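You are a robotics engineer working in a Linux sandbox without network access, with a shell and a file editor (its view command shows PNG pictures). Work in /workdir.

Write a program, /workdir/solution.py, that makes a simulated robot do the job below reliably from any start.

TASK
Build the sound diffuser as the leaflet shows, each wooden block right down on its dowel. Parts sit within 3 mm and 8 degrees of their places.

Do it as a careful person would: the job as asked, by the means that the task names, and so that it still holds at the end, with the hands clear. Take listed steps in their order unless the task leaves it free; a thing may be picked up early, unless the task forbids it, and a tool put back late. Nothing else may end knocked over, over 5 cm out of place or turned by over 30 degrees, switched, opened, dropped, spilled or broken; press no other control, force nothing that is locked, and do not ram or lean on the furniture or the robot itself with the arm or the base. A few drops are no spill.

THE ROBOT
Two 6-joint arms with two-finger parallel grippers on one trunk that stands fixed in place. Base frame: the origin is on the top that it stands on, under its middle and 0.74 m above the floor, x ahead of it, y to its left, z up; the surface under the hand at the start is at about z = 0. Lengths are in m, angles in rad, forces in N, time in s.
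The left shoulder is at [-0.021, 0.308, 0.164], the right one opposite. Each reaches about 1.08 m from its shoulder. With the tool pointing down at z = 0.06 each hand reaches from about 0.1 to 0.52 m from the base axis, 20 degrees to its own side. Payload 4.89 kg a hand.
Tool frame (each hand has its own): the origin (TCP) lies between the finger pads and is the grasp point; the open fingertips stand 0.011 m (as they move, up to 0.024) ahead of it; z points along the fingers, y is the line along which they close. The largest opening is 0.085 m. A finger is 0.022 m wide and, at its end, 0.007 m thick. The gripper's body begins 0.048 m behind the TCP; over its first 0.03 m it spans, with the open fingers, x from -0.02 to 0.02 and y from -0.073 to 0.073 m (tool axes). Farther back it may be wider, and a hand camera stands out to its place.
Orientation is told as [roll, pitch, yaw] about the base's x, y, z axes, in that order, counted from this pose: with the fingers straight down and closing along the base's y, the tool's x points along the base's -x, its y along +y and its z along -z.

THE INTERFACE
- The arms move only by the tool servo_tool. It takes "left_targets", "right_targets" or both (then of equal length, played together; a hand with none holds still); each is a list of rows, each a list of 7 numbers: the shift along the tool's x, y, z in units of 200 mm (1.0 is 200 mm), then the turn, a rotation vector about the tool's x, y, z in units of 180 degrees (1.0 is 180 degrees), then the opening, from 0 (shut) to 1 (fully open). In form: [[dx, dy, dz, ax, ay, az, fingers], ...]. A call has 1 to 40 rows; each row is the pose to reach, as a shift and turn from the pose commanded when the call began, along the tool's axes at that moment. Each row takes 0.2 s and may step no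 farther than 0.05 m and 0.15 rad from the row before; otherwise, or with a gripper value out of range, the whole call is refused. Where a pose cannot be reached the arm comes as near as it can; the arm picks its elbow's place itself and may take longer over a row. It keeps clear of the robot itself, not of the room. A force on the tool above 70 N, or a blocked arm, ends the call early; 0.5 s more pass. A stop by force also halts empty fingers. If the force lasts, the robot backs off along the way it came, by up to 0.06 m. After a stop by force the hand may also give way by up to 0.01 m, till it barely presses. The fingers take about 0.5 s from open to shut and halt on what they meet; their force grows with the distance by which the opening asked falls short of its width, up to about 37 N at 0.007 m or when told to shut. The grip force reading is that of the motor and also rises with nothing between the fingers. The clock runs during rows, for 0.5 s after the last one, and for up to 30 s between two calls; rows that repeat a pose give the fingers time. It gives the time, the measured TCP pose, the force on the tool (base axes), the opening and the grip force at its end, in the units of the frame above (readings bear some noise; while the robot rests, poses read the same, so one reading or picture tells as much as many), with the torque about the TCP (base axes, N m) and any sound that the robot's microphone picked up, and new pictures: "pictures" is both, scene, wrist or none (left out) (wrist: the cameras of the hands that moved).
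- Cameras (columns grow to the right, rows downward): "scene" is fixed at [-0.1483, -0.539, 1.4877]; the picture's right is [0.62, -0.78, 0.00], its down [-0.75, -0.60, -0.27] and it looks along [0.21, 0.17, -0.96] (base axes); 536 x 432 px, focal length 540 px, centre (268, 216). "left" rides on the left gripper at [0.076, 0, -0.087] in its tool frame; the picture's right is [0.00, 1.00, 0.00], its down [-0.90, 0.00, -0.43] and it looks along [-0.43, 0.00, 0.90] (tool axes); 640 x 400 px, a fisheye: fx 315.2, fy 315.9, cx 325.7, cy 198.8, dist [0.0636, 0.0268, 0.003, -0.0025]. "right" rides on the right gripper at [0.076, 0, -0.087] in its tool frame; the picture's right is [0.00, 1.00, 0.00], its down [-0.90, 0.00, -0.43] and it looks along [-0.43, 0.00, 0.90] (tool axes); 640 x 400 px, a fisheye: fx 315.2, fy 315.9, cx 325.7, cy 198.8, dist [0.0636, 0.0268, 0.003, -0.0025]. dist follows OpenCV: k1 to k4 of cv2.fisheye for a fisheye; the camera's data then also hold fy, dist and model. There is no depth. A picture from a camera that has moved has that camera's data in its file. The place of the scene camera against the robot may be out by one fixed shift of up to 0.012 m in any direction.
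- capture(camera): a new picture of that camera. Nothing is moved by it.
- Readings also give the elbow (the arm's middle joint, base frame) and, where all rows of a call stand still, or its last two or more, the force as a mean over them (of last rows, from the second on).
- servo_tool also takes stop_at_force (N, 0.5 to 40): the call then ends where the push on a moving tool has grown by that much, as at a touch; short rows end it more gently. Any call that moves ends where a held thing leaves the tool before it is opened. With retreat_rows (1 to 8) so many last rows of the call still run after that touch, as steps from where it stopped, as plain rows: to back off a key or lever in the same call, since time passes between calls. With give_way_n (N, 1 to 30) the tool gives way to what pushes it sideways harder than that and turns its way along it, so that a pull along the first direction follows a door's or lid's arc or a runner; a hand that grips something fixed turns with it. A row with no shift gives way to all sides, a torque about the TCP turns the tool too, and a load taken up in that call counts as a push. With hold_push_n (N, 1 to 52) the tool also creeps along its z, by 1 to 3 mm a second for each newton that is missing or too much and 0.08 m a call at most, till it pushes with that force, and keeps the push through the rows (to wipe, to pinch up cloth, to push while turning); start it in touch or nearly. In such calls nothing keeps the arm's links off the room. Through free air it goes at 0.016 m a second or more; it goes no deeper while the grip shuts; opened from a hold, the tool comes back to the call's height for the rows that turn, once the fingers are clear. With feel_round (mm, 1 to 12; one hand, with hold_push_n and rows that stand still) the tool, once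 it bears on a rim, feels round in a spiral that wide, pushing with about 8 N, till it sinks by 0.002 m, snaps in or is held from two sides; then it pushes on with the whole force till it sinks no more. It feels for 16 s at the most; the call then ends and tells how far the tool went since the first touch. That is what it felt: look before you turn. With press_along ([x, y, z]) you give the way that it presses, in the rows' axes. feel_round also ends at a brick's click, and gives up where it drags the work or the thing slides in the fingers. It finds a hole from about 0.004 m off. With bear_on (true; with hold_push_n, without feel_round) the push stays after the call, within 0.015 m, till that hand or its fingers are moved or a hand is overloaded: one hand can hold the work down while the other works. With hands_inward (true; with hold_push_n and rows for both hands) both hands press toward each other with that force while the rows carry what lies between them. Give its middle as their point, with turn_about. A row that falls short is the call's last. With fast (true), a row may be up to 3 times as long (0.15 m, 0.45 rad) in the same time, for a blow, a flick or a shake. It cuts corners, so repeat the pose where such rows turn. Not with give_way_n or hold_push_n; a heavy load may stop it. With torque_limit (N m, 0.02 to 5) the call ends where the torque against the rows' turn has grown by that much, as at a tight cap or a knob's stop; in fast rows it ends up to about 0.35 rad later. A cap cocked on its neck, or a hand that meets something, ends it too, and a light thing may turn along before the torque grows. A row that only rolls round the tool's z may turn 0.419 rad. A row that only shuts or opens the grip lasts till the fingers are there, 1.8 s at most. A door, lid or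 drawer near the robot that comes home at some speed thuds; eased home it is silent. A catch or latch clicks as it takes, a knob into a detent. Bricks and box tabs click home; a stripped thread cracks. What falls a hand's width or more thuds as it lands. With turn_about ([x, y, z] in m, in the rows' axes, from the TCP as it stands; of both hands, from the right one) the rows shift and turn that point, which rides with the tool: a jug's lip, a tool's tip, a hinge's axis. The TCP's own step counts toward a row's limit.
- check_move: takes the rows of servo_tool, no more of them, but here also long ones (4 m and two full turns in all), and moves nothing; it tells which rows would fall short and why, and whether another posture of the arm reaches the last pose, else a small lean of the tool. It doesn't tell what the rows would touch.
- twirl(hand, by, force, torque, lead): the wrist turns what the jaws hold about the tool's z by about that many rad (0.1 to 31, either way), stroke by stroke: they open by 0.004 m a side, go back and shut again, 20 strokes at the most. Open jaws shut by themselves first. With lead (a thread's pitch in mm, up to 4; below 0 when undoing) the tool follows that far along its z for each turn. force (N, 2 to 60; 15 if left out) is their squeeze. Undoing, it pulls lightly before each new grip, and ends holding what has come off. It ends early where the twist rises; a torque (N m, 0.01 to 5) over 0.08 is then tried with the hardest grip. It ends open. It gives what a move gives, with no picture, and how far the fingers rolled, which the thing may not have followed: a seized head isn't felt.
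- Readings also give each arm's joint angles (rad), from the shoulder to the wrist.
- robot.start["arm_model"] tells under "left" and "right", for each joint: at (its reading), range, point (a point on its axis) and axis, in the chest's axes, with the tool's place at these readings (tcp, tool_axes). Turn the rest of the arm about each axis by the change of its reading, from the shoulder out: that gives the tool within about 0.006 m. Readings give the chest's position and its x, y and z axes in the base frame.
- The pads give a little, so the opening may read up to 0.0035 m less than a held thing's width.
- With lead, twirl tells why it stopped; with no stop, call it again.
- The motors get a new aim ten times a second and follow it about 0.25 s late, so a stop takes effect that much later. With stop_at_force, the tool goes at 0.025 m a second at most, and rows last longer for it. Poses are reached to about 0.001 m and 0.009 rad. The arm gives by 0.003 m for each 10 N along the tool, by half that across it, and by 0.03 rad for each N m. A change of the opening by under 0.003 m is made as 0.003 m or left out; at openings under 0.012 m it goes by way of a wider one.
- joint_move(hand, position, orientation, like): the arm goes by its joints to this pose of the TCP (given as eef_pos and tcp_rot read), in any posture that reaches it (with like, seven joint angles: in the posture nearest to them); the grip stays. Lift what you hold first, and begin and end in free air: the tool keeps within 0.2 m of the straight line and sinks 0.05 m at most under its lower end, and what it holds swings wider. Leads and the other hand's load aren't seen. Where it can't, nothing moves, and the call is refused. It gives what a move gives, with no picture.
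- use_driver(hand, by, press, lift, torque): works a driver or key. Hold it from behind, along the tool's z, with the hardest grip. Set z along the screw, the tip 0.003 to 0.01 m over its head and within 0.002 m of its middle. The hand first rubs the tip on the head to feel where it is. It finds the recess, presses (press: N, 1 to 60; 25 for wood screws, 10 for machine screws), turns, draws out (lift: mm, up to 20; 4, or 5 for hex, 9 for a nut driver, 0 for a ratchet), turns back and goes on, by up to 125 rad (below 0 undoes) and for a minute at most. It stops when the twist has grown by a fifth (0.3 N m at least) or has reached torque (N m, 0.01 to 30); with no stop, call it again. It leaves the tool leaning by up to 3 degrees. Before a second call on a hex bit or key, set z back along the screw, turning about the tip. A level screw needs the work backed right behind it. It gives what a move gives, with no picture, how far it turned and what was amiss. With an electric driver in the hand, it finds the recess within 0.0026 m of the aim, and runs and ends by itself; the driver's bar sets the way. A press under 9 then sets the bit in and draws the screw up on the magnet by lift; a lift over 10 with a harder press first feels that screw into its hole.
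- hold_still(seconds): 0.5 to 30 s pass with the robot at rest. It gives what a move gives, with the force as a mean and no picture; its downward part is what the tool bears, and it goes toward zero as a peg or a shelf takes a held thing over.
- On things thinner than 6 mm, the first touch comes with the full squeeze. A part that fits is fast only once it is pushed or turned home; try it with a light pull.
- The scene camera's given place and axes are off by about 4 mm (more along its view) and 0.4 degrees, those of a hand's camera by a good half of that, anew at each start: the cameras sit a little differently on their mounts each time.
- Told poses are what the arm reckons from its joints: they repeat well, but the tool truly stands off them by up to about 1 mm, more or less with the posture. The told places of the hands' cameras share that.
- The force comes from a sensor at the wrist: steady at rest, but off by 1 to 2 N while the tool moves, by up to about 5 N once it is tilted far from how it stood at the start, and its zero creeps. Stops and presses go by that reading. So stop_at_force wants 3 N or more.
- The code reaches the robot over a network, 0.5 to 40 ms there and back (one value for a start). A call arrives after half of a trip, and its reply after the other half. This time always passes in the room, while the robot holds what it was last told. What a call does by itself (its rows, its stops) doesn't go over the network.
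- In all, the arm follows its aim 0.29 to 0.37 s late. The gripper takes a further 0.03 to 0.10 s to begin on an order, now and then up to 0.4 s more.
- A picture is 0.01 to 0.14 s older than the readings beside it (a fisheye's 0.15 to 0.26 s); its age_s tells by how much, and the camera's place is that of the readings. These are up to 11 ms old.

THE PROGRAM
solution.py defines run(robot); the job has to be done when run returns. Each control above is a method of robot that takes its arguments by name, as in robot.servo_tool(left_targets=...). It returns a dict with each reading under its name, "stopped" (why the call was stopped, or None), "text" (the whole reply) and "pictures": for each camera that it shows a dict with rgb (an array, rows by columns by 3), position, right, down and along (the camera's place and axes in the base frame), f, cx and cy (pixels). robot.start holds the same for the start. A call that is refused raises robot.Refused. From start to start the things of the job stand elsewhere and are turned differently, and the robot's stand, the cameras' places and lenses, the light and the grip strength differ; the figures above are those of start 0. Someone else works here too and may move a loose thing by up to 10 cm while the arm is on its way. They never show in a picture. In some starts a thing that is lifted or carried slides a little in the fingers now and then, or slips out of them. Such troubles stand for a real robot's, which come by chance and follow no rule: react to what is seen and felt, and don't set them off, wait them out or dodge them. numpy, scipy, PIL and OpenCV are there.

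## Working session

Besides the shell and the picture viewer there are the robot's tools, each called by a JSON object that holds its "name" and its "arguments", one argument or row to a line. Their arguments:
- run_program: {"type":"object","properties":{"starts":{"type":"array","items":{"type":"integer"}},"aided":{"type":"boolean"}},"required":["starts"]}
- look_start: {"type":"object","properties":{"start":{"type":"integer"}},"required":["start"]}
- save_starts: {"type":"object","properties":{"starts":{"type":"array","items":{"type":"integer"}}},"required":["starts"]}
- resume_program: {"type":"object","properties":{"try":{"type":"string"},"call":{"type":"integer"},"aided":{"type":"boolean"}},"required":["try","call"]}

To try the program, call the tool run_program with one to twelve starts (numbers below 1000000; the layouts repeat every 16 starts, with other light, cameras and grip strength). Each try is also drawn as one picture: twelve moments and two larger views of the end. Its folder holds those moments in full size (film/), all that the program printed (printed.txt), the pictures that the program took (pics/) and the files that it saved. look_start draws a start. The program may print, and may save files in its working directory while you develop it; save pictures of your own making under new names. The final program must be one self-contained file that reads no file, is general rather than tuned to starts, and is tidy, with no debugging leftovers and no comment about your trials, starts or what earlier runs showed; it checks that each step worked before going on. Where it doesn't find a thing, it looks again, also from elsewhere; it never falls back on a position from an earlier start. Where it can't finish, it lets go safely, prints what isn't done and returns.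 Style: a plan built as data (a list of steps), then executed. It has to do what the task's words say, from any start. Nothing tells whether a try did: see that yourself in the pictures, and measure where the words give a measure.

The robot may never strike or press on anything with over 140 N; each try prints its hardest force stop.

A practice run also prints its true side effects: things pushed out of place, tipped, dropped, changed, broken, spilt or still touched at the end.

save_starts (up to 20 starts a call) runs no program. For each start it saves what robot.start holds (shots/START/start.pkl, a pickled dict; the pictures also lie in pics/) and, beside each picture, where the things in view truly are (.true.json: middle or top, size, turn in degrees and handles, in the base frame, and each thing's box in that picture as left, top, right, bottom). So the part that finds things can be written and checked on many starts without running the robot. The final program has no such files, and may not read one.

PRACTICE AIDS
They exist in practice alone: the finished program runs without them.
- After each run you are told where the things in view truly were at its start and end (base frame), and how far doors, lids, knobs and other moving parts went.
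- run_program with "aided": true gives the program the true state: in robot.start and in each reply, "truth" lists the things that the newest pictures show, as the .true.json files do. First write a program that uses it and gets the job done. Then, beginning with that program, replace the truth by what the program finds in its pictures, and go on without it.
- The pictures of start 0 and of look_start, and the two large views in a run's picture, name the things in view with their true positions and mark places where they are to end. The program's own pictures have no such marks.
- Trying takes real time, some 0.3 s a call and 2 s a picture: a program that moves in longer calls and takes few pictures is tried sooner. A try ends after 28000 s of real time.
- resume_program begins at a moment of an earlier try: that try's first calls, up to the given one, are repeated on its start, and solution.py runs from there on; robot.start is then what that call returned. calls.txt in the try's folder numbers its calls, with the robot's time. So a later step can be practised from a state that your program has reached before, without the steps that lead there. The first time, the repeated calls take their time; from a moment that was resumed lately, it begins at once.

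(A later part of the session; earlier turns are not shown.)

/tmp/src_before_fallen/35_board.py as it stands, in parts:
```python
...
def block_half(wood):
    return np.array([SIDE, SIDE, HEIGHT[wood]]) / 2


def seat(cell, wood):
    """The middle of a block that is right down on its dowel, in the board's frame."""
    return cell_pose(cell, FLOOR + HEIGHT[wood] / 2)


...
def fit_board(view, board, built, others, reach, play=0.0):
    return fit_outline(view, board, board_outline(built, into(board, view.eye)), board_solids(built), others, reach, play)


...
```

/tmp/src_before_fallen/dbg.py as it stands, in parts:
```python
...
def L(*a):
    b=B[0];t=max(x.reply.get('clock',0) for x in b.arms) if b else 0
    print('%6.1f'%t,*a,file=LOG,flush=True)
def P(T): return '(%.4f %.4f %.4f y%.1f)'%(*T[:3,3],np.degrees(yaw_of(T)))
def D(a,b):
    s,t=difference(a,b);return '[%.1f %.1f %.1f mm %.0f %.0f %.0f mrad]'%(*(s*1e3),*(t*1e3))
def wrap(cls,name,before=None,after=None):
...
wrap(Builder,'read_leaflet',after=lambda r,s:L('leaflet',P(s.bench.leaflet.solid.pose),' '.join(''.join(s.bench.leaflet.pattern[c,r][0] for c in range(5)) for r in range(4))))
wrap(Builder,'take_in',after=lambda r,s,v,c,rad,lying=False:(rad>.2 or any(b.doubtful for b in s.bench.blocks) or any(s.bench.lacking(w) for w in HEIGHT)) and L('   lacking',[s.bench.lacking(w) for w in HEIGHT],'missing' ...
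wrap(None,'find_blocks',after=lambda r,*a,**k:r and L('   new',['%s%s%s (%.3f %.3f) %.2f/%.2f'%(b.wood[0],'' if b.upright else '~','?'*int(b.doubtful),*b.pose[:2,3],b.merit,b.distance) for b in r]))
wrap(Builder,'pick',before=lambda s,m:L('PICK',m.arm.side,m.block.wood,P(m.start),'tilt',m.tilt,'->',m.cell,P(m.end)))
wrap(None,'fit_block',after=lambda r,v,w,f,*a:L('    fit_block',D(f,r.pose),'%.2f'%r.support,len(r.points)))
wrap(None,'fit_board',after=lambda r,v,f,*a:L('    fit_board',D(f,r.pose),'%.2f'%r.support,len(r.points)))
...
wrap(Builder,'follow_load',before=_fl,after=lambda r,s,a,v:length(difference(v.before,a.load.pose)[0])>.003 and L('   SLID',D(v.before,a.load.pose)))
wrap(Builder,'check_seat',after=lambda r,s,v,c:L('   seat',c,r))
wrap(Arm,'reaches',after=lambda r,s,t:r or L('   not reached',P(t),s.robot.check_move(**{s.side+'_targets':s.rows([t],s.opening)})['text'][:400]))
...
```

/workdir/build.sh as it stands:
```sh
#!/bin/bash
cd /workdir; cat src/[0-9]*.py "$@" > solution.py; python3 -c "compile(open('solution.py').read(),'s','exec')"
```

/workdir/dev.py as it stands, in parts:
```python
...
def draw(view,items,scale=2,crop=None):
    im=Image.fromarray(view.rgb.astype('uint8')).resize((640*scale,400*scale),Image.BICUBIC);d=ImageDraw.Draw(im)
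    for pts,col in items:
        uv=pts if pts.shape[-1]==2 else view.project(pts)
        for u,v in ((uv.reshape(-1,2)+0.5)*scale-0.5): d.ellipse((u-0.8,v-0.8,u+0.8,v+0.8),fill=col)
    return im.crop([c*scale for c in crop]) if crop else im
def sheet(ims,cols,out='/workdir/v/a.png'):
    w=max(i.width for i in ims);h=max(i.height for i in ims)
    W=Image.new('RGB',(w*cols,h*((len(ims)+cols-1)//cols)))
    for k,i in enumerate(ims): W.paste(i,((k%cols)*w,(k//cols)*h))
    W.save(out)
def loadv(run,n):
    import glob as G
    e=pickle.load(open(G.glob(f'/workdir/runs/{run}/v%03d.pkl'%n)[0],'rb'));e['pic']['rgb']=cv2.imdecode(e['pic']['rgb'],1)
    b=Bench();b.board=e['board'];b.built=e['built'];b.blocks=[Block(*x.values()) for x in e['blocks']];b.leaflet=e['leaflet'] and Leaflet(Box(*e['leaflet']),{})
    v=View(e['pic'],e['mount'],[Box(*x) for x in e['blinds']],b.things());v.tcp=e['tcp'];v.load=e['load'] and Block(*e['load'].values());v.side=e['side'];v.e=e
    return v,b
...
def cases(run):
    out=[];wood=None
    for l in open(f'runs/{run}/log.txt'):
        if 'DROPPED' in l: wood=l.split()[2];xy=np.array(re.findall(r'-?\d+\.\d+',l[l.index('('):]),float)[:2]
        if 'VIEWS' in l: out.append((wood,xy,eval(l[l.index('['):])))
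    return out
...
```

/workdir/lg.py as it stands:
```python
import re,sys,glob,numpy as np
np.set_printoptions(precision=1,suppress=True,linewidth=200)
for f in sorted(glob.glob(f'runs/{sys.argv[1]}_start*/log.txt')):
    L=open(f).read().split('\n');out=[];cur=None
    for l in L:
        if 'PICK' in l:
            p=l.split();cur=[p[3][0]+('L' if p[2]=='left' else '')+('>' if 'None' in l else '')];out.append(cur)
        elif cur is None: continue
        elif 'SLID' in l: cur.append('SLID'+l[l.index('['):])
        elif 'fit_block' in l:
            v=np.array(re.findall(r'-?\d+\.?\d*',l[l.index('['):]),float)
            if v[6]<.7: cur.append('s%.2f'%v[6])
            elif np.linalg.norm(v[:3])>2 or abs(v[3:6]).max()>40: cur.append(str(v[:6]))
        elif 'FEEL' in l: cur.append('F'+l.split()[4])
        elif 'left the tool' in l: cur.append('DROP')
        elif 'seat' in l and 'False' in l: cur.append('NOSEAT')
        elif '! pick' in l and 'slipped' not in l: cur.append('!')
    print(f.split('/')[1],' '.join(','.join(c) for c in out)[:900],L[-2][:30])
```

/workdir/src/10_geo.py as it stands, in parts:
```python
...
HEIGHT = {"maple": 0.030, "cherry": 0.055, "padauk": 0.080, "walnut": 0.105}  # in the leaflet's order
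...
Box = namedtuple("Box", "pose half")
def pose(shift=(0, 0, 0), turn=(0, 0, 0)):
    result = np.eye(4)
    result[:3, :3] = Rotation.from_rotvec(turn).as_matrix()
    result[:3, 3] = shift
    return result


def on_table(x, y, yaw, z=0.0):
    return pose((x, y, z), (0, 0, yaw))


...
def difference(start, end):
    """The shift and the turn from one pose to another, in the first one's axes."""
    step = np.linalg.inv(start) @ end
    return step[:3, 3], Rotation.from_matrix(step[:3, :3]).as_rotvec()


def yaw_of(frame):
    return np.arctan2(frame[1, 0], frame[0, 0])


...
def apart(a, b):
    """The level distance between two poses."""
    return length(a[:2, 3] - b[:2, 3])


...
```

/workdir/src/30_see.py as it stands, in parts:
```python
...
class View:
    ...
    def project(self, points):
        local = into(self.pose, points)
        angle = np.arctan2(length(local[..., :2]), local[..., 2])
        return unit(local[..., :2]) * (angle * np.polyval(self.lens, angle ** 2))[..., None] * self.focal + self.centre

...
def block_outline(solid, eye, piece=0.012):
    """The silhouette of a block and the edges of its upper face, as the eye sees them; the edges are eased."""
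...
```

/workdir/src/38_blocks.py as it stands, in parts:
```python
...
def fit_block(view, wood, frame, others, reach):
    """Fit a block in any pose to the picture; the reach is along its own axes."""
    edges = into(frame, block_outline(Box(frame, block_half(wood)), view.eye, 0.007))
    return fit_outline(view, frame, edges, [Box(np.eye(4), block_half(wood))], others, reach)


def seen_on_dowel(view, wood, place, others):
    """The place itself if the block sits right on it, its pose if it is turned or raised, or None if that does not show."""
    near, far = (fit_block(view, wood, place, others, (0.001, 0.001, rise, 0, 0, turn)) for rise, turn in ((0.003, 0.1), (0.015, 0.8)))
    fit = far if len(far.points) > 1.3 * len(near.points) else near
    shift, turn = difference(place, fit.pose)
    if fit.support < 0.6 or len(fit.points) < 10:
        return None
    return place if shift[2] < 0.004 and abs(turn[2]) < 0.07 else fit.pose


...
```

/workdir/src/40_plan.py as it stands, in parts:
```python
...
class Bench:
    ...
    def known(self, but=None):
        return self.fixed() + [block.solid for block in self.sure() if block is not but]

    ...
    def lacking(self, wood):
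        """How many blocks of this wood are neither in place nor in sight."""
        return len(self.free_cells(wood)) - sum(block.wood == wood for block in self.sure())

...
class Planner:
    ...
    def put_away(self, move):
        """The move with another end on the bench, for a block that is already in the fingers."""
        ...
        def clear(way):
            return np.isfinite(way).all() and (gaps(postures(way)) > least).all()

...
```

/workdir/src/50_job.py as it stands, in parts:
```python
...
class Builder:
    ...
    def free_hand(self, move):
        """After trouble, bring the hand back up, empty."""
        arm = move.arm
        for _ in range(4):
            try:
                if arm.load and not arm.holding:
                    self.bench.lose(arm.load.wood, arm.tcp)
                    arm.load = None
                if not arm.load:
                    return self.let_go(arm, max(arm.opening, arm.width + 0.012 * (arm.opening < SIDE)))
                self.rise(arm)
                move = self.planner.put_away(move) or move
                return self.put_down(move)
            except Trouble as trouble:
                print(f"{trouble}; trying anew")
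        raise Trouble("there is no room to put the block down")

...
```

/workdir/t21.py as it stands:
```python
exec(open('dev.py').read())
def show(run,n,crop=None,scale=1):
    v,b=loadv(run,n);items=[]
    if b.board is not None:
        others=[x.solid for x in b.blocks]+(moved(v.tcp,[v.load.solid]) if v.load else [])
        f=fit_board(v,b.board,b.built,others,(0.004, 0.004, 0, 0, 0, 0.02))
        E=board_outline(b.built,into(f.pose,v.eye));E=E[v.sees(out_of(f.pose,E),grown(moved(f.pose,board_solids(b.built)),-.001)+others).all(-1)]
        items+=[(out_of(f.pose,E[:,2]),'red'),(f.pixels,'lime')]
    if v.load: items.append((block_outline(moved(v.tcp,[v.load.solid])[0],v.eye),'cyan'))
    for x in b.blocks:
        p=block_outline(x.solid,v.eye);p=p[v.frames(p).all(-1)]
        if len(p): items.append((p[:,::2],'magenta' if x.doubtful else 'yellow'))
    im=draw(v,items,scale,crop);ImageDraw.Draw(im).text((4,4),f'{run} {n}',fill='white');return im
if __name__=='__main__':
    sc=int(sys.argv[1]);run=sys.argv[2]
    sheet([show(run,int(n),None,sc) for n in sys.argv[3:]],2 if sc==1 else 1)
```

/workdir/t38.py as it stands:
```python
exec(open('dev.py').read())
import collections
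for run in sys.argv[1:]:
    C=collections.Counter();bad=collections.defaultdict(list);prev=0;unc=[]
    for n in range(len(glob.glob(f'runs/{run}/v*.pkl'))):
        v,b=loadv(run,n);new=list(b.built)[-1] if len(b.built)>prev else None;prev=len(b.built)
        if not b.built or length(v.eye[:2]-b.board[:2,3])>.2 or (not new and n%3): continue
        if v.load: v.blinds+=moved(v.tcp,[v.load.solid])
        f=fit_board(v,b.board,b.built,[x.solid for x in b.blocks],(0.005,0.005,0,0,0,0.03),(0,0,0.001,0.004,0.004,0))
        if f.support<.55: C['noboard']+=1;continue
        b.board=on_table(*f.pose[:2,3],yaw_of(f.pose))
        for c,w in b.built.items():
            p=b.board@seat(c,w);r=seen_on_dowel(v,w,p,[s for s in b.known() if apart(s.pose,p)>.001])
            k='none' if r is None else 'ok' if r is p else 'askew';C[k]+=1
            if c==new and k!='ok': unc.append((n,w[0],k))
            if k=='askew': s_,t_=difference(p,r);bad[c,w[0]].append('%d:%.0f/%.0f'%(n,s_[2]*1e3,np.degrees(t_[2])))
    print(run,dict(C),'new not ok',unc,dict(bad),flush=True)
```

```bash
cd /workdir; cat > t39.py <<'E'
exec(open('dev.py').read())
run='014_start6'
ims=[]
for n in range(33,42):
    v,b=loadv(run,n)
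    f=fit_board(v,b.board,b.built,[x.solid for x in b.blocks],(0.005,0.005,0,0,0,0.03),(0,0,0.001,0.004,0.004,0))
    print(n,'%.2f'%f.support,difference(b.board,f.pose))
    b.board=on_table(*f.pose[:2,3],yaw_of(f.pose))
    for c,w in b.built.items():
        p=b.board@seat(c,w);o=[s for s in b.known() if apart(s.pose,p)>.001]
        near, far = (fit_block(v, w, p, o, (0.001, 0.001, rise, 0, 0, turn)) for rise, turn in ((0.003, 0.1), (0.015, 0.8)))
        print('   ',c,w,p[:2,3],'near %.2f %d'%(near.support,len(near.points)),difference(p,near.pose)[1][2].round(2),'far %.2f %d'%(far.support,len(far.points)),np.concatenate(difference(p,far.pose)).round(3))
E
python3 t39.py; python3 t21.py 1 014_start6 35 36 37 38
```

```text
33 0.96 (array([0.0015, 0.0002, 0.0007]), array([ 0.0003,  0.0021, -0.0006]))
    (1, 3) maple [ 0.3212 -0.018 ] near 0.00 0 0.0 far 0.00 0 [0. 0. 0. 0. 0. 0.]
    (1, 1) maple [ 0.2375 -0.0245] near 0.00 0 0.0 far 0.00 0 [0. 0. 0. 0. 0. 0.]
    (0, 0) maple [0.1924 0.0142] near 0.00 0 0.0 far 0.00 0 [-0.  0.  0.  0.  0.  0.]
    (3, 1) maple [ 0.2439 -0.1082] near 0.95 20 -0.01 far 0.95 20 [ 0.     0.     0.     0.     0.    -0.013]
34 0.00 (array([-0.,  0.,  0.]), array([0., 0., 0.]))
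    (1, 3) maple [ 0.3209 -0.0165] near 0.00 0 0.0 far 0.00 0 [0. 0. 0. 0. 0. 0.]
    (1, 1) maple [ 0.2371 -0.023 ] near 0.00 0 0.0 far 0.00 0 [0. 0. 0. 0. 0. 0.]
    (0, 0) maple [0.192  0.0156] near 0.00 0 0.0 far 0.00 0 [-0.  0.  0.  0.  0.  0.]
    (3, 1) maple [ 0.2436 -0.1067] near 0.00 0 0.0 far 0.00 0 [0. 0. 0. 0. 0. 0.]
35 0.86 (array([-0.0001, -0.0005, -0.    ]), array([-0.0002,  0.002 ,  0.0002]))
    (1, 3) maple [ 0.3203 -0.0164] near 0.88 23 -0.02 far 0.89 25 [-0.001 -0.001  0.005  0.     0.    -0.016]
    (1, 1) maple [ 0.2366 -0.0229] near 1.00 20 -0.0 far 1.00 20 [-0.    -0.     0.004  0.     0.    -0.003]
    (0, 0) maple [0.1914 0.0157] near 1.00 20 -0.0 far 1.00 20 [-0.     0.     0.005  0.     0.    -0.001]
    (3, 1) maple [ 0.2431 -0.1067] near 0.96 25 0.0 far 0.96 25 [-0.001 -0.     0.002  0.     0.     0.001]
36 0.86 (array([ 0.    , -0.0005, -0.0001]), array([-0.0003,  0.0023,  0.0012]))
    (1, 3) maple [ 0.3203 -0.0164] near 0.96 25 0.0 far 0.96 25 [ 0.001 -0.002  0.002  0.     0.     0.004]
    (1, 1) maple [ 0.2366 -0.0231] near 0.92 24 -0.01 far 0.92 24 [ 0.002 -0.001  0.004  0.     0.    -0.008]
    (0, 0) maple [0.1914 0.0155] near 0.88 23 0.0 far 0.88 23 [ 0.001 -0.     0.003  0.     0.     0.002]
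    (3, 1) maple [ 0.2432 -0.1068] near 0.92 24 -0.01 far 0.92 24 [ 0.    -0.001  0.002  0.     0.    -0.007]
37 0.95 (array([ 0.0001, -0.0005, -0.0004]), array([-0.0001,  0.0004,  0.0002]))
    (1, 3) maple [ 0.3204 -0.0166] near 0.88 23 -0.01 far 0.88 23 [ 0.    -0.001  0.001  0.     0.    -0.006]
    (1, 1) maple [ 0.2367 -0.0231] near 0.92 24 0.0 far 0.92 24 [-0.    -0.001  0.002  0.     0.     0.001]
    (0, 0) maple [0.1915 0.0155] near 1.00 26 -0.01 far 0.96 25 [ 0.    -0.001  0.003  0.     0.    -0.01 ]
    (3, 1) maple [ 0.2432 -0.1069] near 0.96 25 -0.0 far 0.96 25 [-0.001 -0.001  0.002  0.     0.    -0.004]
38 0.91 (array([ 0.0001, -0.    ,  0.0004]), array([-0.0015,  0.0027,  0.0008]))
    (1, 3) maple [ 0.3208 -0.0165] near 1.00 26 -0.0 far 1.00 26 [ 0.     0.001  0.004  0.     0.    -0.004]
    (1, 1) maple [ 0.2371 -0.0231] near 1.00 26 -0.01 far 1.00 26 [ 0.     0.002  0.004  0.     0.    -0.013]
    (0, 0) maple [0.1919 0.0155] near 0.92 24 -0.02 far 0.92 24 [ 0.     0.002  0.003  0.     0.    -0.015]
    (3, 1) maple [ 0.2436 -0.1068] near 1.00 26 0.01 far 0.96 25 [-0.001  0.001  0.003  0.     0.     0.013]
39 0.84 (array([-0.0007,  0.0005,  0.0011]), array([-0.0004,  0.0022,  0.0013]))
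    (1, 3) maple [ 0.3212 -0.0156] near 0.88 23 0.0 far 0.88 23 [-0.001  0.001  0.004  0.     0.     0.   ]
    (1, 1) maple [ 0.2375 -0.0223] near 0.88 23 0.02 far 0.88 23 [-0.     0.001  0.002  0.     0.     0.027]
    (0, 0) maple [0.1923 0.0163] near 0.96 25 0.02 far 0.96 25 [-0.     0.001  0.002  0.     0.     0.019]
    (3, 1) maple [ 0.2441 -0.106 ] near 0.92 24 -0.02 far 0.92 24 [-0.001  0.     0.001  0.     0.    -0.018]
40 0.87 (array([-0.0006, -0.0003,  0.0004]), array([0.0009, 0.0022, 0.0011]))
    (1, 3) maple [ 0.3205 -0.0158] near 0.92 24 0.0 far 0.92 24 [-0.001 -0.001  0.003  0.     0.     0.001]
    (1, 1) maple [ 0.2368 -0.0225] near 0.92 24 -0.01 far 0.92 24 [-0.001  0.     0.002  0.     0.    -0.011]
    (0, 0) maple [0.1916 0.0161] near 0.88 23 -0.01 far 0.89 25 [-0.001  0.001  0.005  0.     0.    -0.01 ]
    (3, 1) maple [ 0.2434 -0.1062] near 1.00 26 -0.01 far 1.00 26 [-0.    -0.     0.     0.     0.    -0.007]
41 1.00 (array([0.0013, 0.0003, 0.    ]), array([ 0.0001,  0.0003, -0.0007]))
    (1, 3) maple [ 0.3213 -0.0178] near 0.00 0 0.0 far 0.00 0 [0. 0. 0. 0. 0. 0.]
    (1, 1) maple [ 0.2376 -0.0242] near 0.00 0 0.0 far 0.00 0 [0. 0. 0. 0. 0. 0.]
    (0, 0) maple [0.1925 0.0144] near 0.00 0 0.0 far 0.00 0 [0. 0. 0. 0. 0. 0.]
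    (3, 1) maple [ 0.244 -0.108] near 0.00 0 0.0 far 0.00 0 [0. 0. 0. 0. 0. 0.]
```

View /workdir/v/a.png

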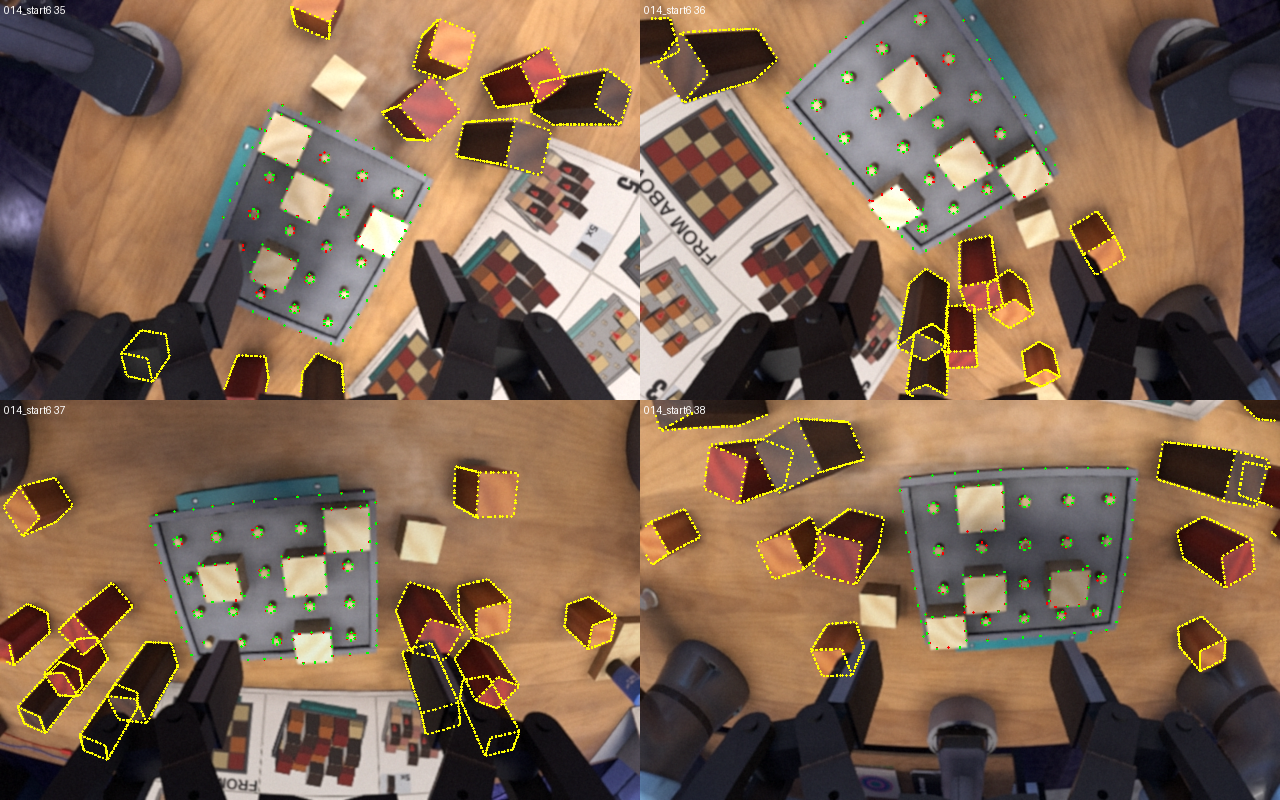

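```bash
cd /workdir; grep -n "DROPPED\|VIEWS" runs/014_start6/log.txt; ls runs/014_start6/v*.pkl | wc -l; python3 t21.py 1 014_start6 46 47 56 57
```

```text
120: 264.5 DROPPED maple (0.2473 -0.0032 0.2090 y118.6)
127: 305.7 VIEWS [35, 36, 37, 38, 39, 40]
134: 329.6 DROPPED padauk (0.3382 -0.1351 0.2530 y-74.0)
141: 365.0 VIEWS [43, 44, 45, 46, 47, 48]
148: 387.5 DROPPED cherry (0.2835 0.0025 0.2276 y129.6)
155: 426.0 VIEWS [51, 52, 53, 54, 55, 56]
162: 447.5 DROPPED padauk (0.2242 0.0293 0.2515 y-131.3)
169: 506.6 VIEWS [59, 60, 61, 62, 63, 64]
65
```

View /workdir/v/a.png

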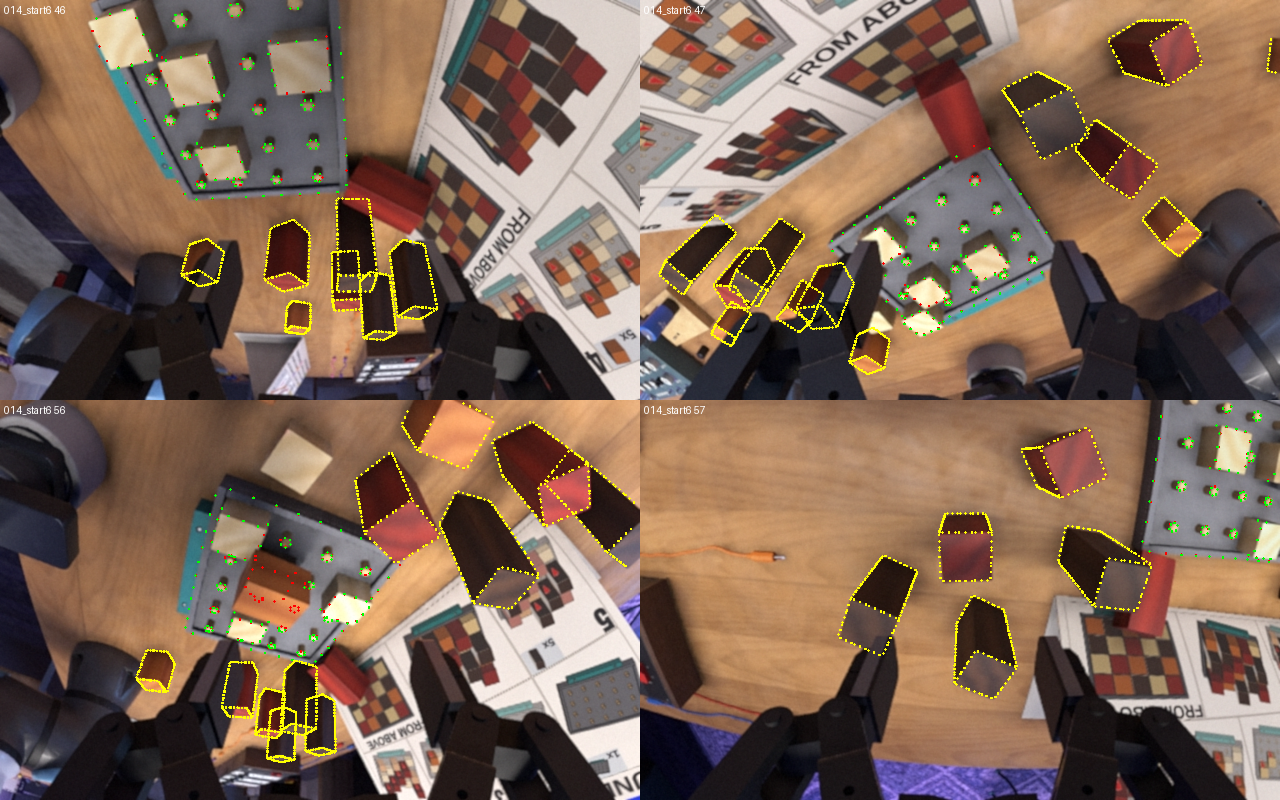

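```bash
cd /workdir; sed -i 's/range(33,42)/range(59,65)/' t39.py; python3 t39.py | grep -v "(1, 3)\|(3, 1)\|(0, 0)"; python3 t21.py 1 014_start6 59 60 62 64
```

```text
59 0.78 (array([-0.    , -0.0005,  0.0003]), array([ 0.0012, -0.    ,  0.0015]))
    (1, 1) maple [ 0.2366 -0.0231] near 0.23 6 0.04 far 0.23 6 [0.    0.    0.001 0.    0.    0.041]
60 0.77 (array([-0.0004, -0.0008,  0.0005]), array([ 0.0024, -0.0032,  0.001 ]))
    (1, 1) maple [ 0.2362 -0.0227] near 0.45 10 0.01 far 0.45 10 [ 0.    -0.    -0.006  0.     0.     0.014]
61 0.80 (array([-0.0001, -0.0008,  0.0003]), array([0.0017, 0.0023, 0.0015]))
    (1, 1) maple [ 0.2362 -0.023 ] near 0.62 16 0.02 far 0.62 16 [ 0.    -0.001  0.002  0.     0.     0.023]
62 0.74 (array([0.0002, 0.0001, 0.0002]), array([-0.0007,  0.0068, -0.0026]))
    (1, 1) maple [ 0.2373 -0.0231] near 0.54 14 0.02 far 0.54 14 [ 0.001 -0.    -0.001  0.     0.     0.024]
63 0.74 (array([-0.    , -0.0002, -0.0006]), array([ 0.0019,  0.0002, -0.0001]))
    (1, 1) maple [ 0.2369 -0.023 ] near 0.50 13 0.05 far 0.50 13 [ 0.    -0.    -0.002  0.     0.     0.052]
64 0.84 (array([ 0.0001, -0.0001,  0.0003]), array([-0.0025,  0.0015, -0.0001]))
    (1, 1) maple [ 0.237  -0.0231] near 0.54 14 0.05 far 0.54 14 [-0.     0.     0.002  0.     0.     0.052]
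```

View /workdir/v/a.png

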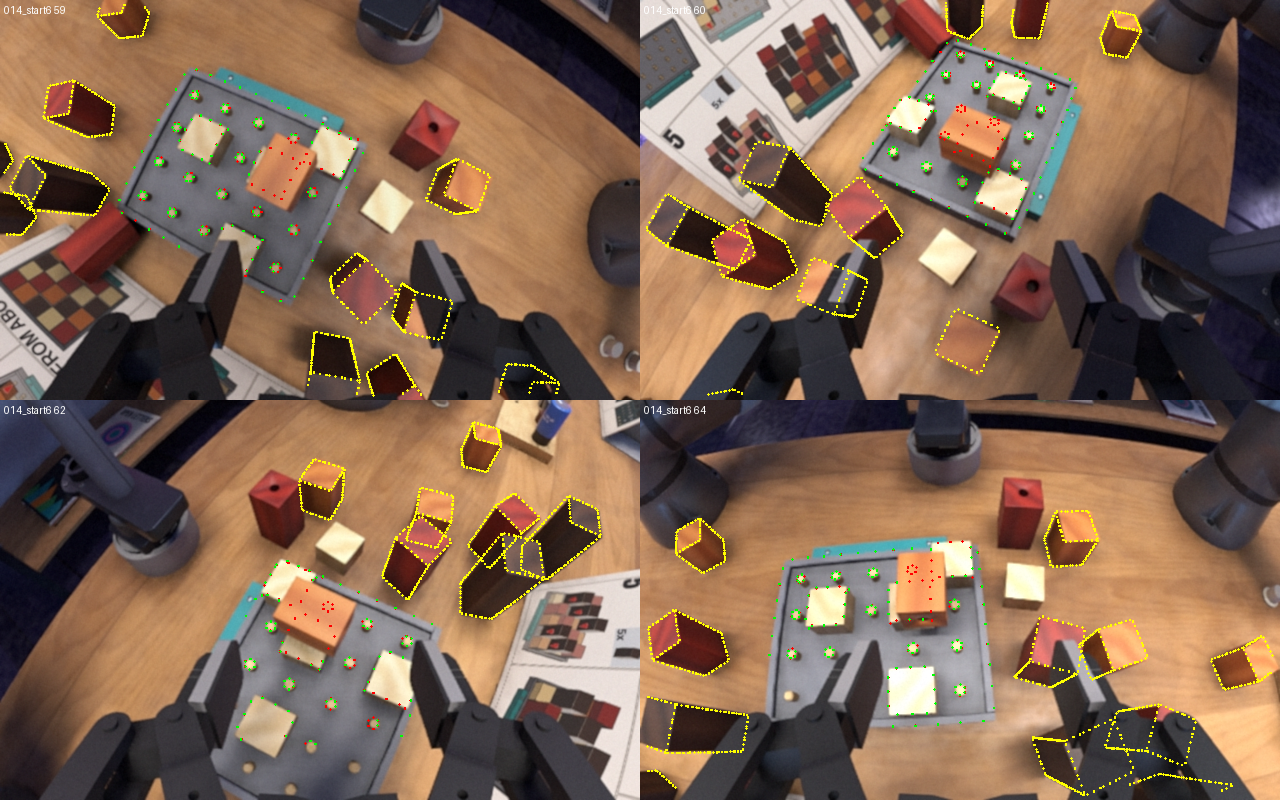

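```bash
cd /workdir; ls -d runs/014*; cat > t39.py <<'E'
exec(open('dev.py').read())
import collections,os
for run in sorted(os.path.basename(d) for d in glob.glob('runs/014*')):
  bad=collections.defaultdict(list);C=collections.Counter()
  for wood,xy,ns in cases(run):
    for n in ns:
        v,b=loadv(run,n)
        f=fit_board(v,b.board,b.built,[x.solid for x in b.blocks],(0.008,0.008,0,0,0,0.05),(0,0,0.001,0.004,0.004,0))
        if f.support<.55: C['nob']+=1;continue
        b.board=on_table(*f.pose[:2,3],yaw_of(f.pose))
        for c,w in b.built.items():
            p=b.board@seat(c,w);o=[s for s in b.known() if apart(s.pose,p)>.001]
            near, far = (fit_block(v, w, p, o, (0.001, 0.001, rise, 0, 0, turn)) for rise, turn in ((0.003, 0.1), (0.015, 0.8)))
            d=np.concatenate(difference(p,far.pose));C['n']+=1
            if abs(d[5])>.07 or d[2]>.006: bad[c,w[0]].append('%d:%.0f/%.0f n%d f%d %.2f'%(n,d[2]*1e3,np.degrees(d[5]),len(near.points),len(far.points),far.support))
  print(run,dict(C))
  for k,x in bad.items(): print('   ',k,x)
E
python3 t39.py
```

```text
runs/014_start0
runs/014_start1
runs/014_start12
runs/014_start2
runs/014_start4
runs/014_start6
runs/014_start7
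runs/014_start9
014_start0 {'n': 240}
    ((1, 1), 'm') ['86:5/-31 n4 f4 0.15', '90:12/1 n5 f6 0.30', '91:7/-0 n11 f19 0.58', '98:10/-0 n13 f13 0.39', '99:7/-22 n8 f6 0.18', '100:8/-1 n10 f16 0.52', '101:11/-1 n10 f11 0.31', '108:7/8 n4 f15 0.45']
    ((0, 0), 'm') ['90:-15/43 n0 f0 0.00', '105:-7/-49 n3 f0 0.00', '110:-4/-76 n3 f2 0.33']
    ((4, 0), 'c') ['100:-1/-4 n26 f26 1.00']
    ((4, 2), 'm') ['109:6/-1 n26 f24 0.92']
014_start1 {'n': 48}
014_start12 {'n': 120}
    ((0, 0), 'm') ['76:-2/-4 n10 f10 1.00', '81:4/-5 n24 f24 0.92', '84:2/-5 n25 f25 0.96', '85:0/-4 n24 f24 0.92', '86:3/-4 n18 f18 0.90']
014_start2 {'n': 192}
014_start4 {'n': 48}
    ((4, 2), 'm') ['56:0/4 n16 f16 0.94']
014_start6 {'n': 96}
    ((0, 0), 'm') ['51:6/-0 n19 f19 0.68', '59:7/-0 n20 f20 0.71']
    ((1, 1), 'm') ['54:-3/-5 n5 f5 0.21', '55:-6/-5 n7 f12 0.50']
014_start7 {'n': 300, 'nob': 4}
    ((1, 3), 'm') ['92:-3/-44 n14 f6 0.33', '99:-1/7 n7 f7 0.28', '100:-7/-6 n5 f2 0.15', '101:-8/37 n4 f7 0.39', '102:3/13 n2 f3 0.18', '104:9/-29 n7 f9 0.35', '107:9/46 n5 f10 0.32', '109:-5/20 n2 f6 0.38', '110:-12/27 n4 f0 0.00', '111:-4/5 n2 f2 0.18', '112:7/10 n8 f13 0.54', '116:14/1 n8 f6 0.30', '117:-11/-20 n9 f6 0.38']
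    ((3, 3), 'c') ['94:1/-5 n10 f14 0.93', '99:-7/-24 n9 f13 0.87', '100:2/-5 n10 f8 0.42', '104:0/-5 n14 f14 0.88', '107:6/28 n5 f7 0.37', '109:0/-12 n8 f7 0.44', '112:-1/-14 n5 f7 0.39', '116:-1/-5 n11 f12 0.63', '117:13/-7 n5 f10 0.59']
    ((0, 0), 'm') ['101:0/-5 n12 f11 0.85']
    ((2, 0), 'c') ['101:6/-1 n29 f28 0.82', '116:-11/-12 n8 f6 0.60']
    ((1, 1), 'm') ['102:-3/-7 n7 f8 0.38']
    ((2, 2), 'c') ['107:3/19 n4 f4 0.27', '108:-6/26 n0 f0 0.00', '109:7/-21 n7 f10 0.48', '110:17/-13 n1 f4 0.31', '112:-1/10 n9 f10 0.53', '116:9/-35 n8 f7 0.47', '117:10/24 n3 f2 0.17']
    ((2, 1), 'p') ['108:15/-8 n12 f17 0.46', '109:6/14 n20 f18 0.55', '110:-7/-6 n10 f9 0.26', '117:10/-13 n4 f5 0.25']
    ((3, 1), 'm') ['109:-0/4 n9 f9 0.75', '111:6/-7 n0 f0 0.00', '112:9/-19 n11 f7 0.44']
    ((3, 2), 'p') ['109:-15/-12 n7 f7 0.32', '111:12/-11 n5 f8 0.62']
014_start9 {'n': 345, 'nob': 1}
    ((3, 1), 'm') ['108:8/2 n15 f19 0.95']
    ((4, 2), 'm') ['113:6/0 n23 f27 0.71', '118:6/1 n23 f22 0.67']
    ((1, 1), 'm') ['113:0/7 n0 f0 0.00']
    ((0, 0), 'm') ['118:-0/-6 n9 f8 0.89', '124:26/3 n0 f3 0.38', '132:8/1 n0 f0 0.00']
    ((2, 1), 'p') ['121:0/-6 n0 f0 0.00']
    ((3, 3), 'c') ['123:0/17 n6 f0 0.00']
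    ((1, 3), 'm') ['125:0/7 n0 f0 0.00']
    ((0, 2), 'c') ['131:1/6 n14 f14 0.78']
    ((4, 0), 'c') ['133:0/36 n4 f0 0.00']
```

```bash
cd /workdir; ls runs/014_start6 | grep -v "^v[0-9]"; head -c 600 runs/014_start6/calls.txt
```

```text
calls.txt
film
film.png
log.txt
pics
printed.txt
solution.py
world.pkl
1 1.4 s servo_tool
2 2.8 s servo_tool
3 8.8 s servo_tool
4 11.6 s servo_tool
5 12.6 s servo_tool
6 15.6 s servo_tool
7 16.6 s servo_tool
8 22.0 s servo_tool
9 23.0 s servo_tool
10 26.3 s servo_tool
11 27.2 s servo_tool
12 33.3 s servo_tool
13 38.7 s servo_tool
14 39.7 s servo_tool
15 43.1 s servo_tool
16 44.1 s servo_tool
17 46.7 s servo_tool
18 47.7 s servo_tool
19 53.9 s servo_tool
20 55.0 s servo_tool
21 56.0 s servo_tool
22 59.3 s servo_tool
23 60.3 s servo_tool
24 65.1 s servo_tool
25 66.1 s servo_tool
26 73.7 s servo_tool
27 74.9 s servo_tool
28 75.9 s servo_tool
29 80.7 s servo_tool
```

```bash
cd /workdir; grep -n "DROPPED\|VIEWS" runs/014_start0/log.txt; python3 - <<'E'
exec(open('t21.py').read().split("if __name__")[0])
ims=[]
for n in (83,84,86,91,100,108):
    v,b=loadv('014_start0',n);p=(b.board@seat((1,1),'maple'))[:3,3];print(p)
    u=v.project(p).astype(int);ims.append(draw(v,[(block_outline(Box(b.board@seat((1,1),'maple'),block_half('maple')),v.eye)[:,::2],'cyan')],3,(u[0]-70,u[1]-60,u[0]+70,u[1]+60)))
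sheet(ims,3)
E
```

```text
249: 742.2 DROPPED padauk (0.3299 -0.2531 0.2523 y86.6)
256: 780.6 VIEWS [81, 82, 83, 84, 85, 86]
263: 813.3 DROPPED walnut (0.3118 -0.4121 0.2749 y93.1)
270: 855.6 VIEWS [89, 90, 91, 92, 93, 94]
277: 878.2 DROPPED padauk (0.2225 -0.2894 0.2553 y-65.7)
284: 917.7 VIEWS [97, 98, 99, 100, 101, 102]
291: 938.0 DROPPED walnut (0.2765 -0.4160 0.2798 y-112.4)
298: 970.5 VIEWS [105, 106, 107, 108, 109, 110]
[ 0.2846 -0.2791  0.033 ]
[ 0.2846 -0.2791  0.033 ]
[ 0.2846 -0.2791  0.033 ]
[ 0.2846 -0.2791  0.033 ]
[ 0.2846 -0.2791  0.033 ]
[ 0.2846 -0.2791  0.033 ]
```

View /workdir/v/a.png

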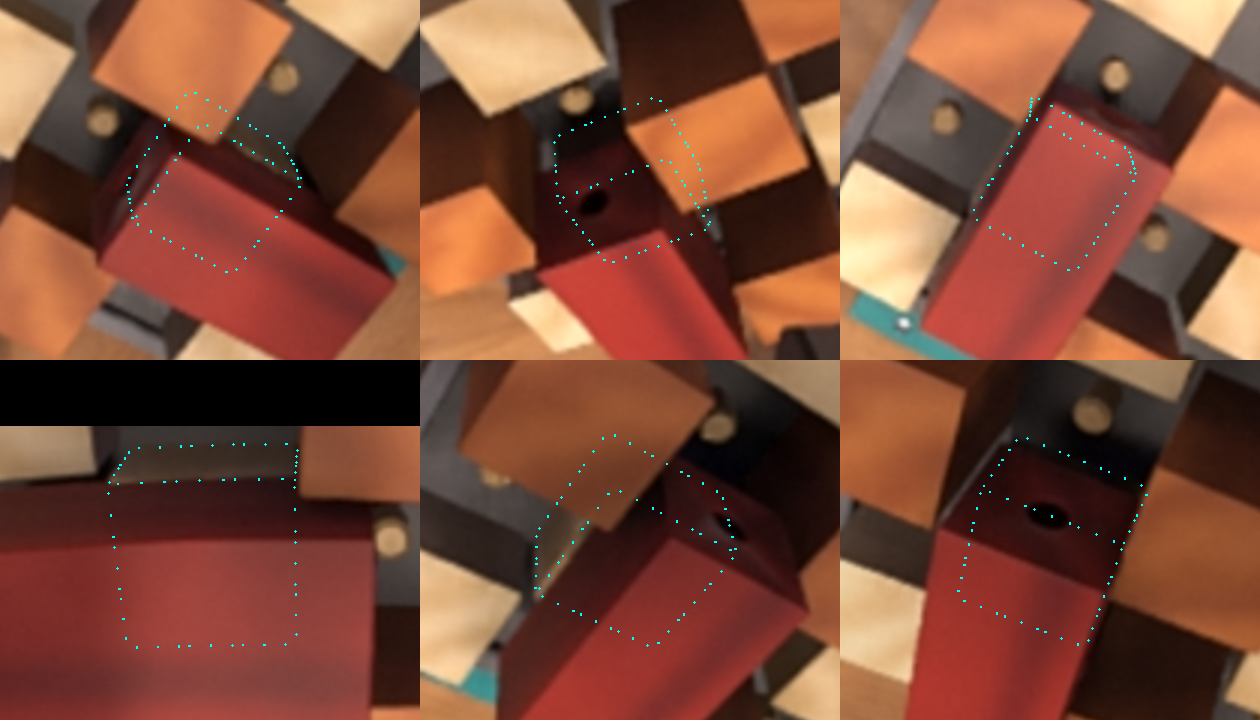

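```bash
cd /workdir; python3 - <<'E'
import re
s=open('src/38_blocks.py').read()
s=s.replace("return place if shift[2] < 0.004 and abs(turn[2]) < 0.07 else fit.pose","return place if shift[2] < 0.008 and abs(turn[2]) < 0.1 else fit.pose")
open('src/38_blocks.py','w').write(s)
s=open('src/50_job.py').read()
s=s.replace("move = self.planner.put_away(move) or move\n","move = self.planner.put_away(move) or move._replace(end=move.start)\n")
open('src/50_job.py','w').write(s)
E
cat > t39.py <<'E'
exec(open('dev.py').read())
import collections
C=collections.defaultdict(collections.Counter)
for run in ('014_start6','014_start2','014_start12'):
  for wood,xy,ns in cases(run)[:1]:
    for n in ns:
        v,b=loadv(run,n)
        f=fit_board(v,b.board,b.built,[x.solid for x in b.blocks],(0.008,0.008,0,0,0,0.05),(0,0,0.001,0.004,0.004,0))
        if f.support<.55: continue
        b.board=on_table(*f.pose[:2,3],yaw_of(f.pose))
        for c,w in b.built.items():
            p0=b.board@seat(c,w);o=[s for s in b.known() if apart(s.pose,p0)>.001]
            for name,T in [('0',pose()),('8',pose(turn=(0,0,.14))),('15',pose(turn=(0,0,-.26))),('25',pose(turn=(0,0,.44))),('44',pose(turn=(0,0,.77))),('up14',pose((0,0,-.014)))]:
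                p=p0@T;r=seen_on_dowel(v,w,p,o);C[name]['none' if r is None else 'ok' if r is p else 'askew']+=1
for k in C: print(k,dict(C[k]))
E
python3 t39.py; grep -c "missing \[(" runs/013*/log.txt runs/014*/log.txt; grep -h "missing \[(" runs/013_start18/log.txt runs/013_start28/log.txt runs/014*/log.txt | cut -c1-150 | head -20
```

```text
0 {'ok': 80, 'none': 22}
8 {'askew': 79, 'none': 23}
15 {'askew': 81, 'none': 21}
25 {'askew': 59, 'none': 43}
44 {'none': 97, 'askew': 5}
up14 {'askew': 79, 'none': 22, 'ok': 1}
runs/013_start17/log.txt:8
runs/013_start18/log.txt:1
runs/013_start21/log.txt:3
runs/013_start26/log.txt:0
runs/013_start27/log.txt:2
runs/013_start28/log.txt:0
runs/013_start30/log.txt:22
runs/014_start0/log.txt:3
runs/014_start1/log.txt:0
runs/014_start12/log.txt:4
runs/014_start2/log.txt:11
runs/014_start4/log.txt:3
runs/014_start6/log.txt:0
runs/014_start7/log.txt:0
runs/014_start9/log.txt:5
 181.1    lacking [0, 0, 1, 0] missing [('padauk', '(0.3535 -0.7362 0.0400 y3.9)')]
  91.7    lacking [3, 3, 4, 4] missing [('walnut', '(0.4208 -0.0653 0.0525 y82.7)')]
 103.6    lacking [2, 2, 3, 4] missing [('walnut', '(0.4208 -0.0653 0.0525 y82.7)')]
 112.1    lacking [1, 1, 2, 1] missing [('walnut', '(0.4208 -0.0653 0.0525 y82.7)')]
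  66.6    lacking [3, 4, 4, 3] missing [('walnut', '(0.4279 -0.5470 0.0525 y78.2)')]
  74.3    lacking [2, 1, 2, 1] missing [('walnut', '(0.4279 -0.5470 0.0525 y78.2)')]
  85.2    lacking [1, 0, 2, 1] missing [('walnut', '(0.4279 -0.5470 0.0525 y78.2)')]
 113.8    lacking [0, 0, 1, 0] missing [('padauk', '(0.3306 -0.6872 0.0400 y27.9)')]
 330.7    lacking [0, 1, 0, 0] missing [('cherry', '(0.2993 -0.0323 0.0275 y4.2)')]
 358.5    lacking [0, 1, 0, 0] missing [('cherry', '(0.2993 -0.0323 0.0275 y4.2)')]
 365.1    lacking [0, 1, 0, 0] missing [('cherry', '(0.2993 -0.0323 0.0275 y4.2)')]
 377.6    lacking [0, 1, 1, 0] missing [('cherry', '(0.2993 -0.0323 0.0275 y4.2)')]
 384.7    lacking [0, 1, 1, 0] missing [('cherry', '(0.2993 -0.0323 0.0275 y4.2)')]
 397.4    lacking [0, 1, 0, 0] missing [('cherry', '(0.2993 -0.0323 0.0275 y4.2)')]
 404.1    lacking [0, 1, 0, 0] missing [('cherry', '(0.2993 -0.0323 0.0275 y4.2)')]
 414.5    lacking [0, 1, 1, 0] missing [('cherry', '(0.2993 -0.0323 0.0275 y4.2)')]
 421.5    lacking [0, 1, 1, 0] missing [('cherry', '(0.2993 -0.0323 0.0275 y4.2)')]
 437.1    lacking [0, 1, 0, 0] missing [('cherry', '(0.2993 -0.0323 0.0275 y4.2)')]
 443.9    lacking [0, 1, 0, 0] missing [('cherry', '(0.2993 -0.0323 0.0275 y4.2)')]
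  77.6    lacking [2, 4, 2, 3] missing [('walnut', '(0.4058 -0.6662 0.0525 y27.6)')]
```

```bash
cd /workdir; python3 - <<'E'
s=open('src/38_blocks.py').read()
old=s[s.index("    near, far = (fit_block(view, wood, place"):s.index("    shift, turn = difference(place, fit.pose)")]
new='''    near = fit_block(view, wood, place, others, (0.001, 0.001, 0.003, 0, 0, 0.1))
    far = max((fit_block(view, wood, place @ on_table(0, 0, yaw), others, (0.001, 0.001, 0.015, 0, 0, 0.2))
               for yaw in np.radians(range(-36, 37, 18))), key=lambda fit: len(fit.points))
    fit = far if len(far.points) > 1.3 * len(near.points) and far.support > 0.7 else near
'''
s=s.replace(old,new)
open('src/38_blocks.py','w').write(s)
E
python3 t39.py; (python3 t38.py 013_start18 013_start17 014_start9 > o0 &  python3 t38.py 013_start28 013_start30 014_start7 014_start0 > o1; wait); cat o0 o1
```

```text
0 {'ok': 80, 'none': 22}
8 {'askew': 80, 'none': 22}
15 {'askew': 81, 'none': 21}
25 {'askew': 81, 'none': 21}
44 {'askew': 80, 'none': 22}
up14 {'askew': 80, 'none': 22}
013_start18 {'ok': 192, 'none': 113, 'noboard': 1} new not ok [] {}
013_start17 {'ok': 72, 'noboard': 1, 'none': 21, 'askew': 10} new not ok [] {((1, 1), 'm'): ['66:2/8', '69:1/8', '72:0/10', '75:2/10', '78:1/10', '84:4/11', '87:5/11', '96:3/11', '99:2/10', '101:2/11']}
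014_start9 {'ok': 242, 'none': 82} new not ok [] {}
013_start28 {'ok': 218, 'none': 123, 'askew': 1, 'noboard': 1} new not ok [] {((2, 2), 'c'): ['107:17/2']}
013_start30 {'ok': 19, 'none': 27, 'noboard': 1} new not ok [] {}
014_start7 {'ok': 235, 'none': 105, 'noboard': 1} new not ok [] {}
014_start0 {'ok': 108, 'none': 34} new not ok [] {}
```

```bash
cd /workdir; python3 - <<'E'
s=open('src/dbg.py').read()
a=s.index("wrap(Builder,'take_in'");b=s.index("wrap(None,'fit_block'")
s=s[:a]+'''def S(b): return '%s%s%s (%.3f %.3f %.3f z%.2f) m%.2f/d%.2f/p%.1f'%(b.wood[0],'' if b.standing else '~','?'*int(b.doubtful),*b.pose[:3,3],b.pose[2,2],b.merit,b.distance,b.proof)
wrap(Builder,'take_in',after=lambda r,s,v,c,rad:(rad>.2 or any(b.doubtful for b in s.bench.blocks) or sum(abs(s.bench.lacking(w)) for w in HEIGHT)>sum(bool(a.load) for a in s.arms)) and L('   lacking',[s.bench.lacking(w) for w in HEIGHT],'missing',[S(b) for b in s.bench.blocks if b.doubtful]))
wrap(None,'find_standing',after=lambda r,*a,**k:r and L('   new',[S(b) for b in r]))
wrap(None,'find_fallen',after=lambda r,v,w,k:L('   fallen',w,[S(b) for b in r],'cpu %.0f'%time.process_time()))
wrap(Builder,'find_hole',after=lambda r,s,b:L('   hole',S(b)))
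wrap(Bench,'lose',before=lambda s,w,p:L('LOST',w,P(p)))
wrap(Planner,'next_move',after=lambda r,s,w,c:L('  planned',w,c,r and '%.2f'%r.cost,'cpu %.0f'%time.process_time()))
wrap(Builder,'pick',before=lambda s,m:L('PICK',m.arm.side,m.block.wood,S(m.block),'lean %.2f'%np.arccos(-(m.start@m.grasp)[2,2]),'->',m.cell,P(m.end),'z%.0f'%m.end[2,2]))
'''+s[b:]
s=s.replace("wrap(None,'fit_block',after=lambda r,v,w,f,*a:L(","wrap(None,'fit_block',after=lambda r,v,w,f,*a:any(x.load for x in B[0].arms) and not INSP and L(")
s=s.replace("wrap(Builder,'check_seat',after=lambda r,s,v,c:L('   seat',c,r))","""INSP=[]
wrap(Builder,'inspect',after=lambda r,s,c,*a:L('   seat',list(c) if len(c)<3 else len(c),'waiting',r))
wrap(None,'seen_on_dowel',before=lambda *a:INSP.append(1),after=lambda r,v,w,p,o:(INSP.clear(),r is not None and r is not p and L('   ASKEW',w,P(p),D(p,r))))""")
open('src/dbg.py','w').write(s)
s=open('lg.py').read()
s=s.replace("elif 'seat' in l and 'False' in l: cur.append('NOSEAT')","elif 'seat [' in l and 'waiting []' not in l: cur.append('NOSEAT')\n        elif 'ASKEW' in l: cur.append('ASKEW')")
s=s.replace("cur=[p[3][0]+('L' if p[2]=='left' else '')+('>' if 'None' in l else '')]","cur=[p[4]+('L' if p[2]=='left' else '')+('>' if 'None' in l else '')]")
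open('lg.py','w').write(s)
E
./build.sh src/dbg.py && echo ok
```

```text
ok
```

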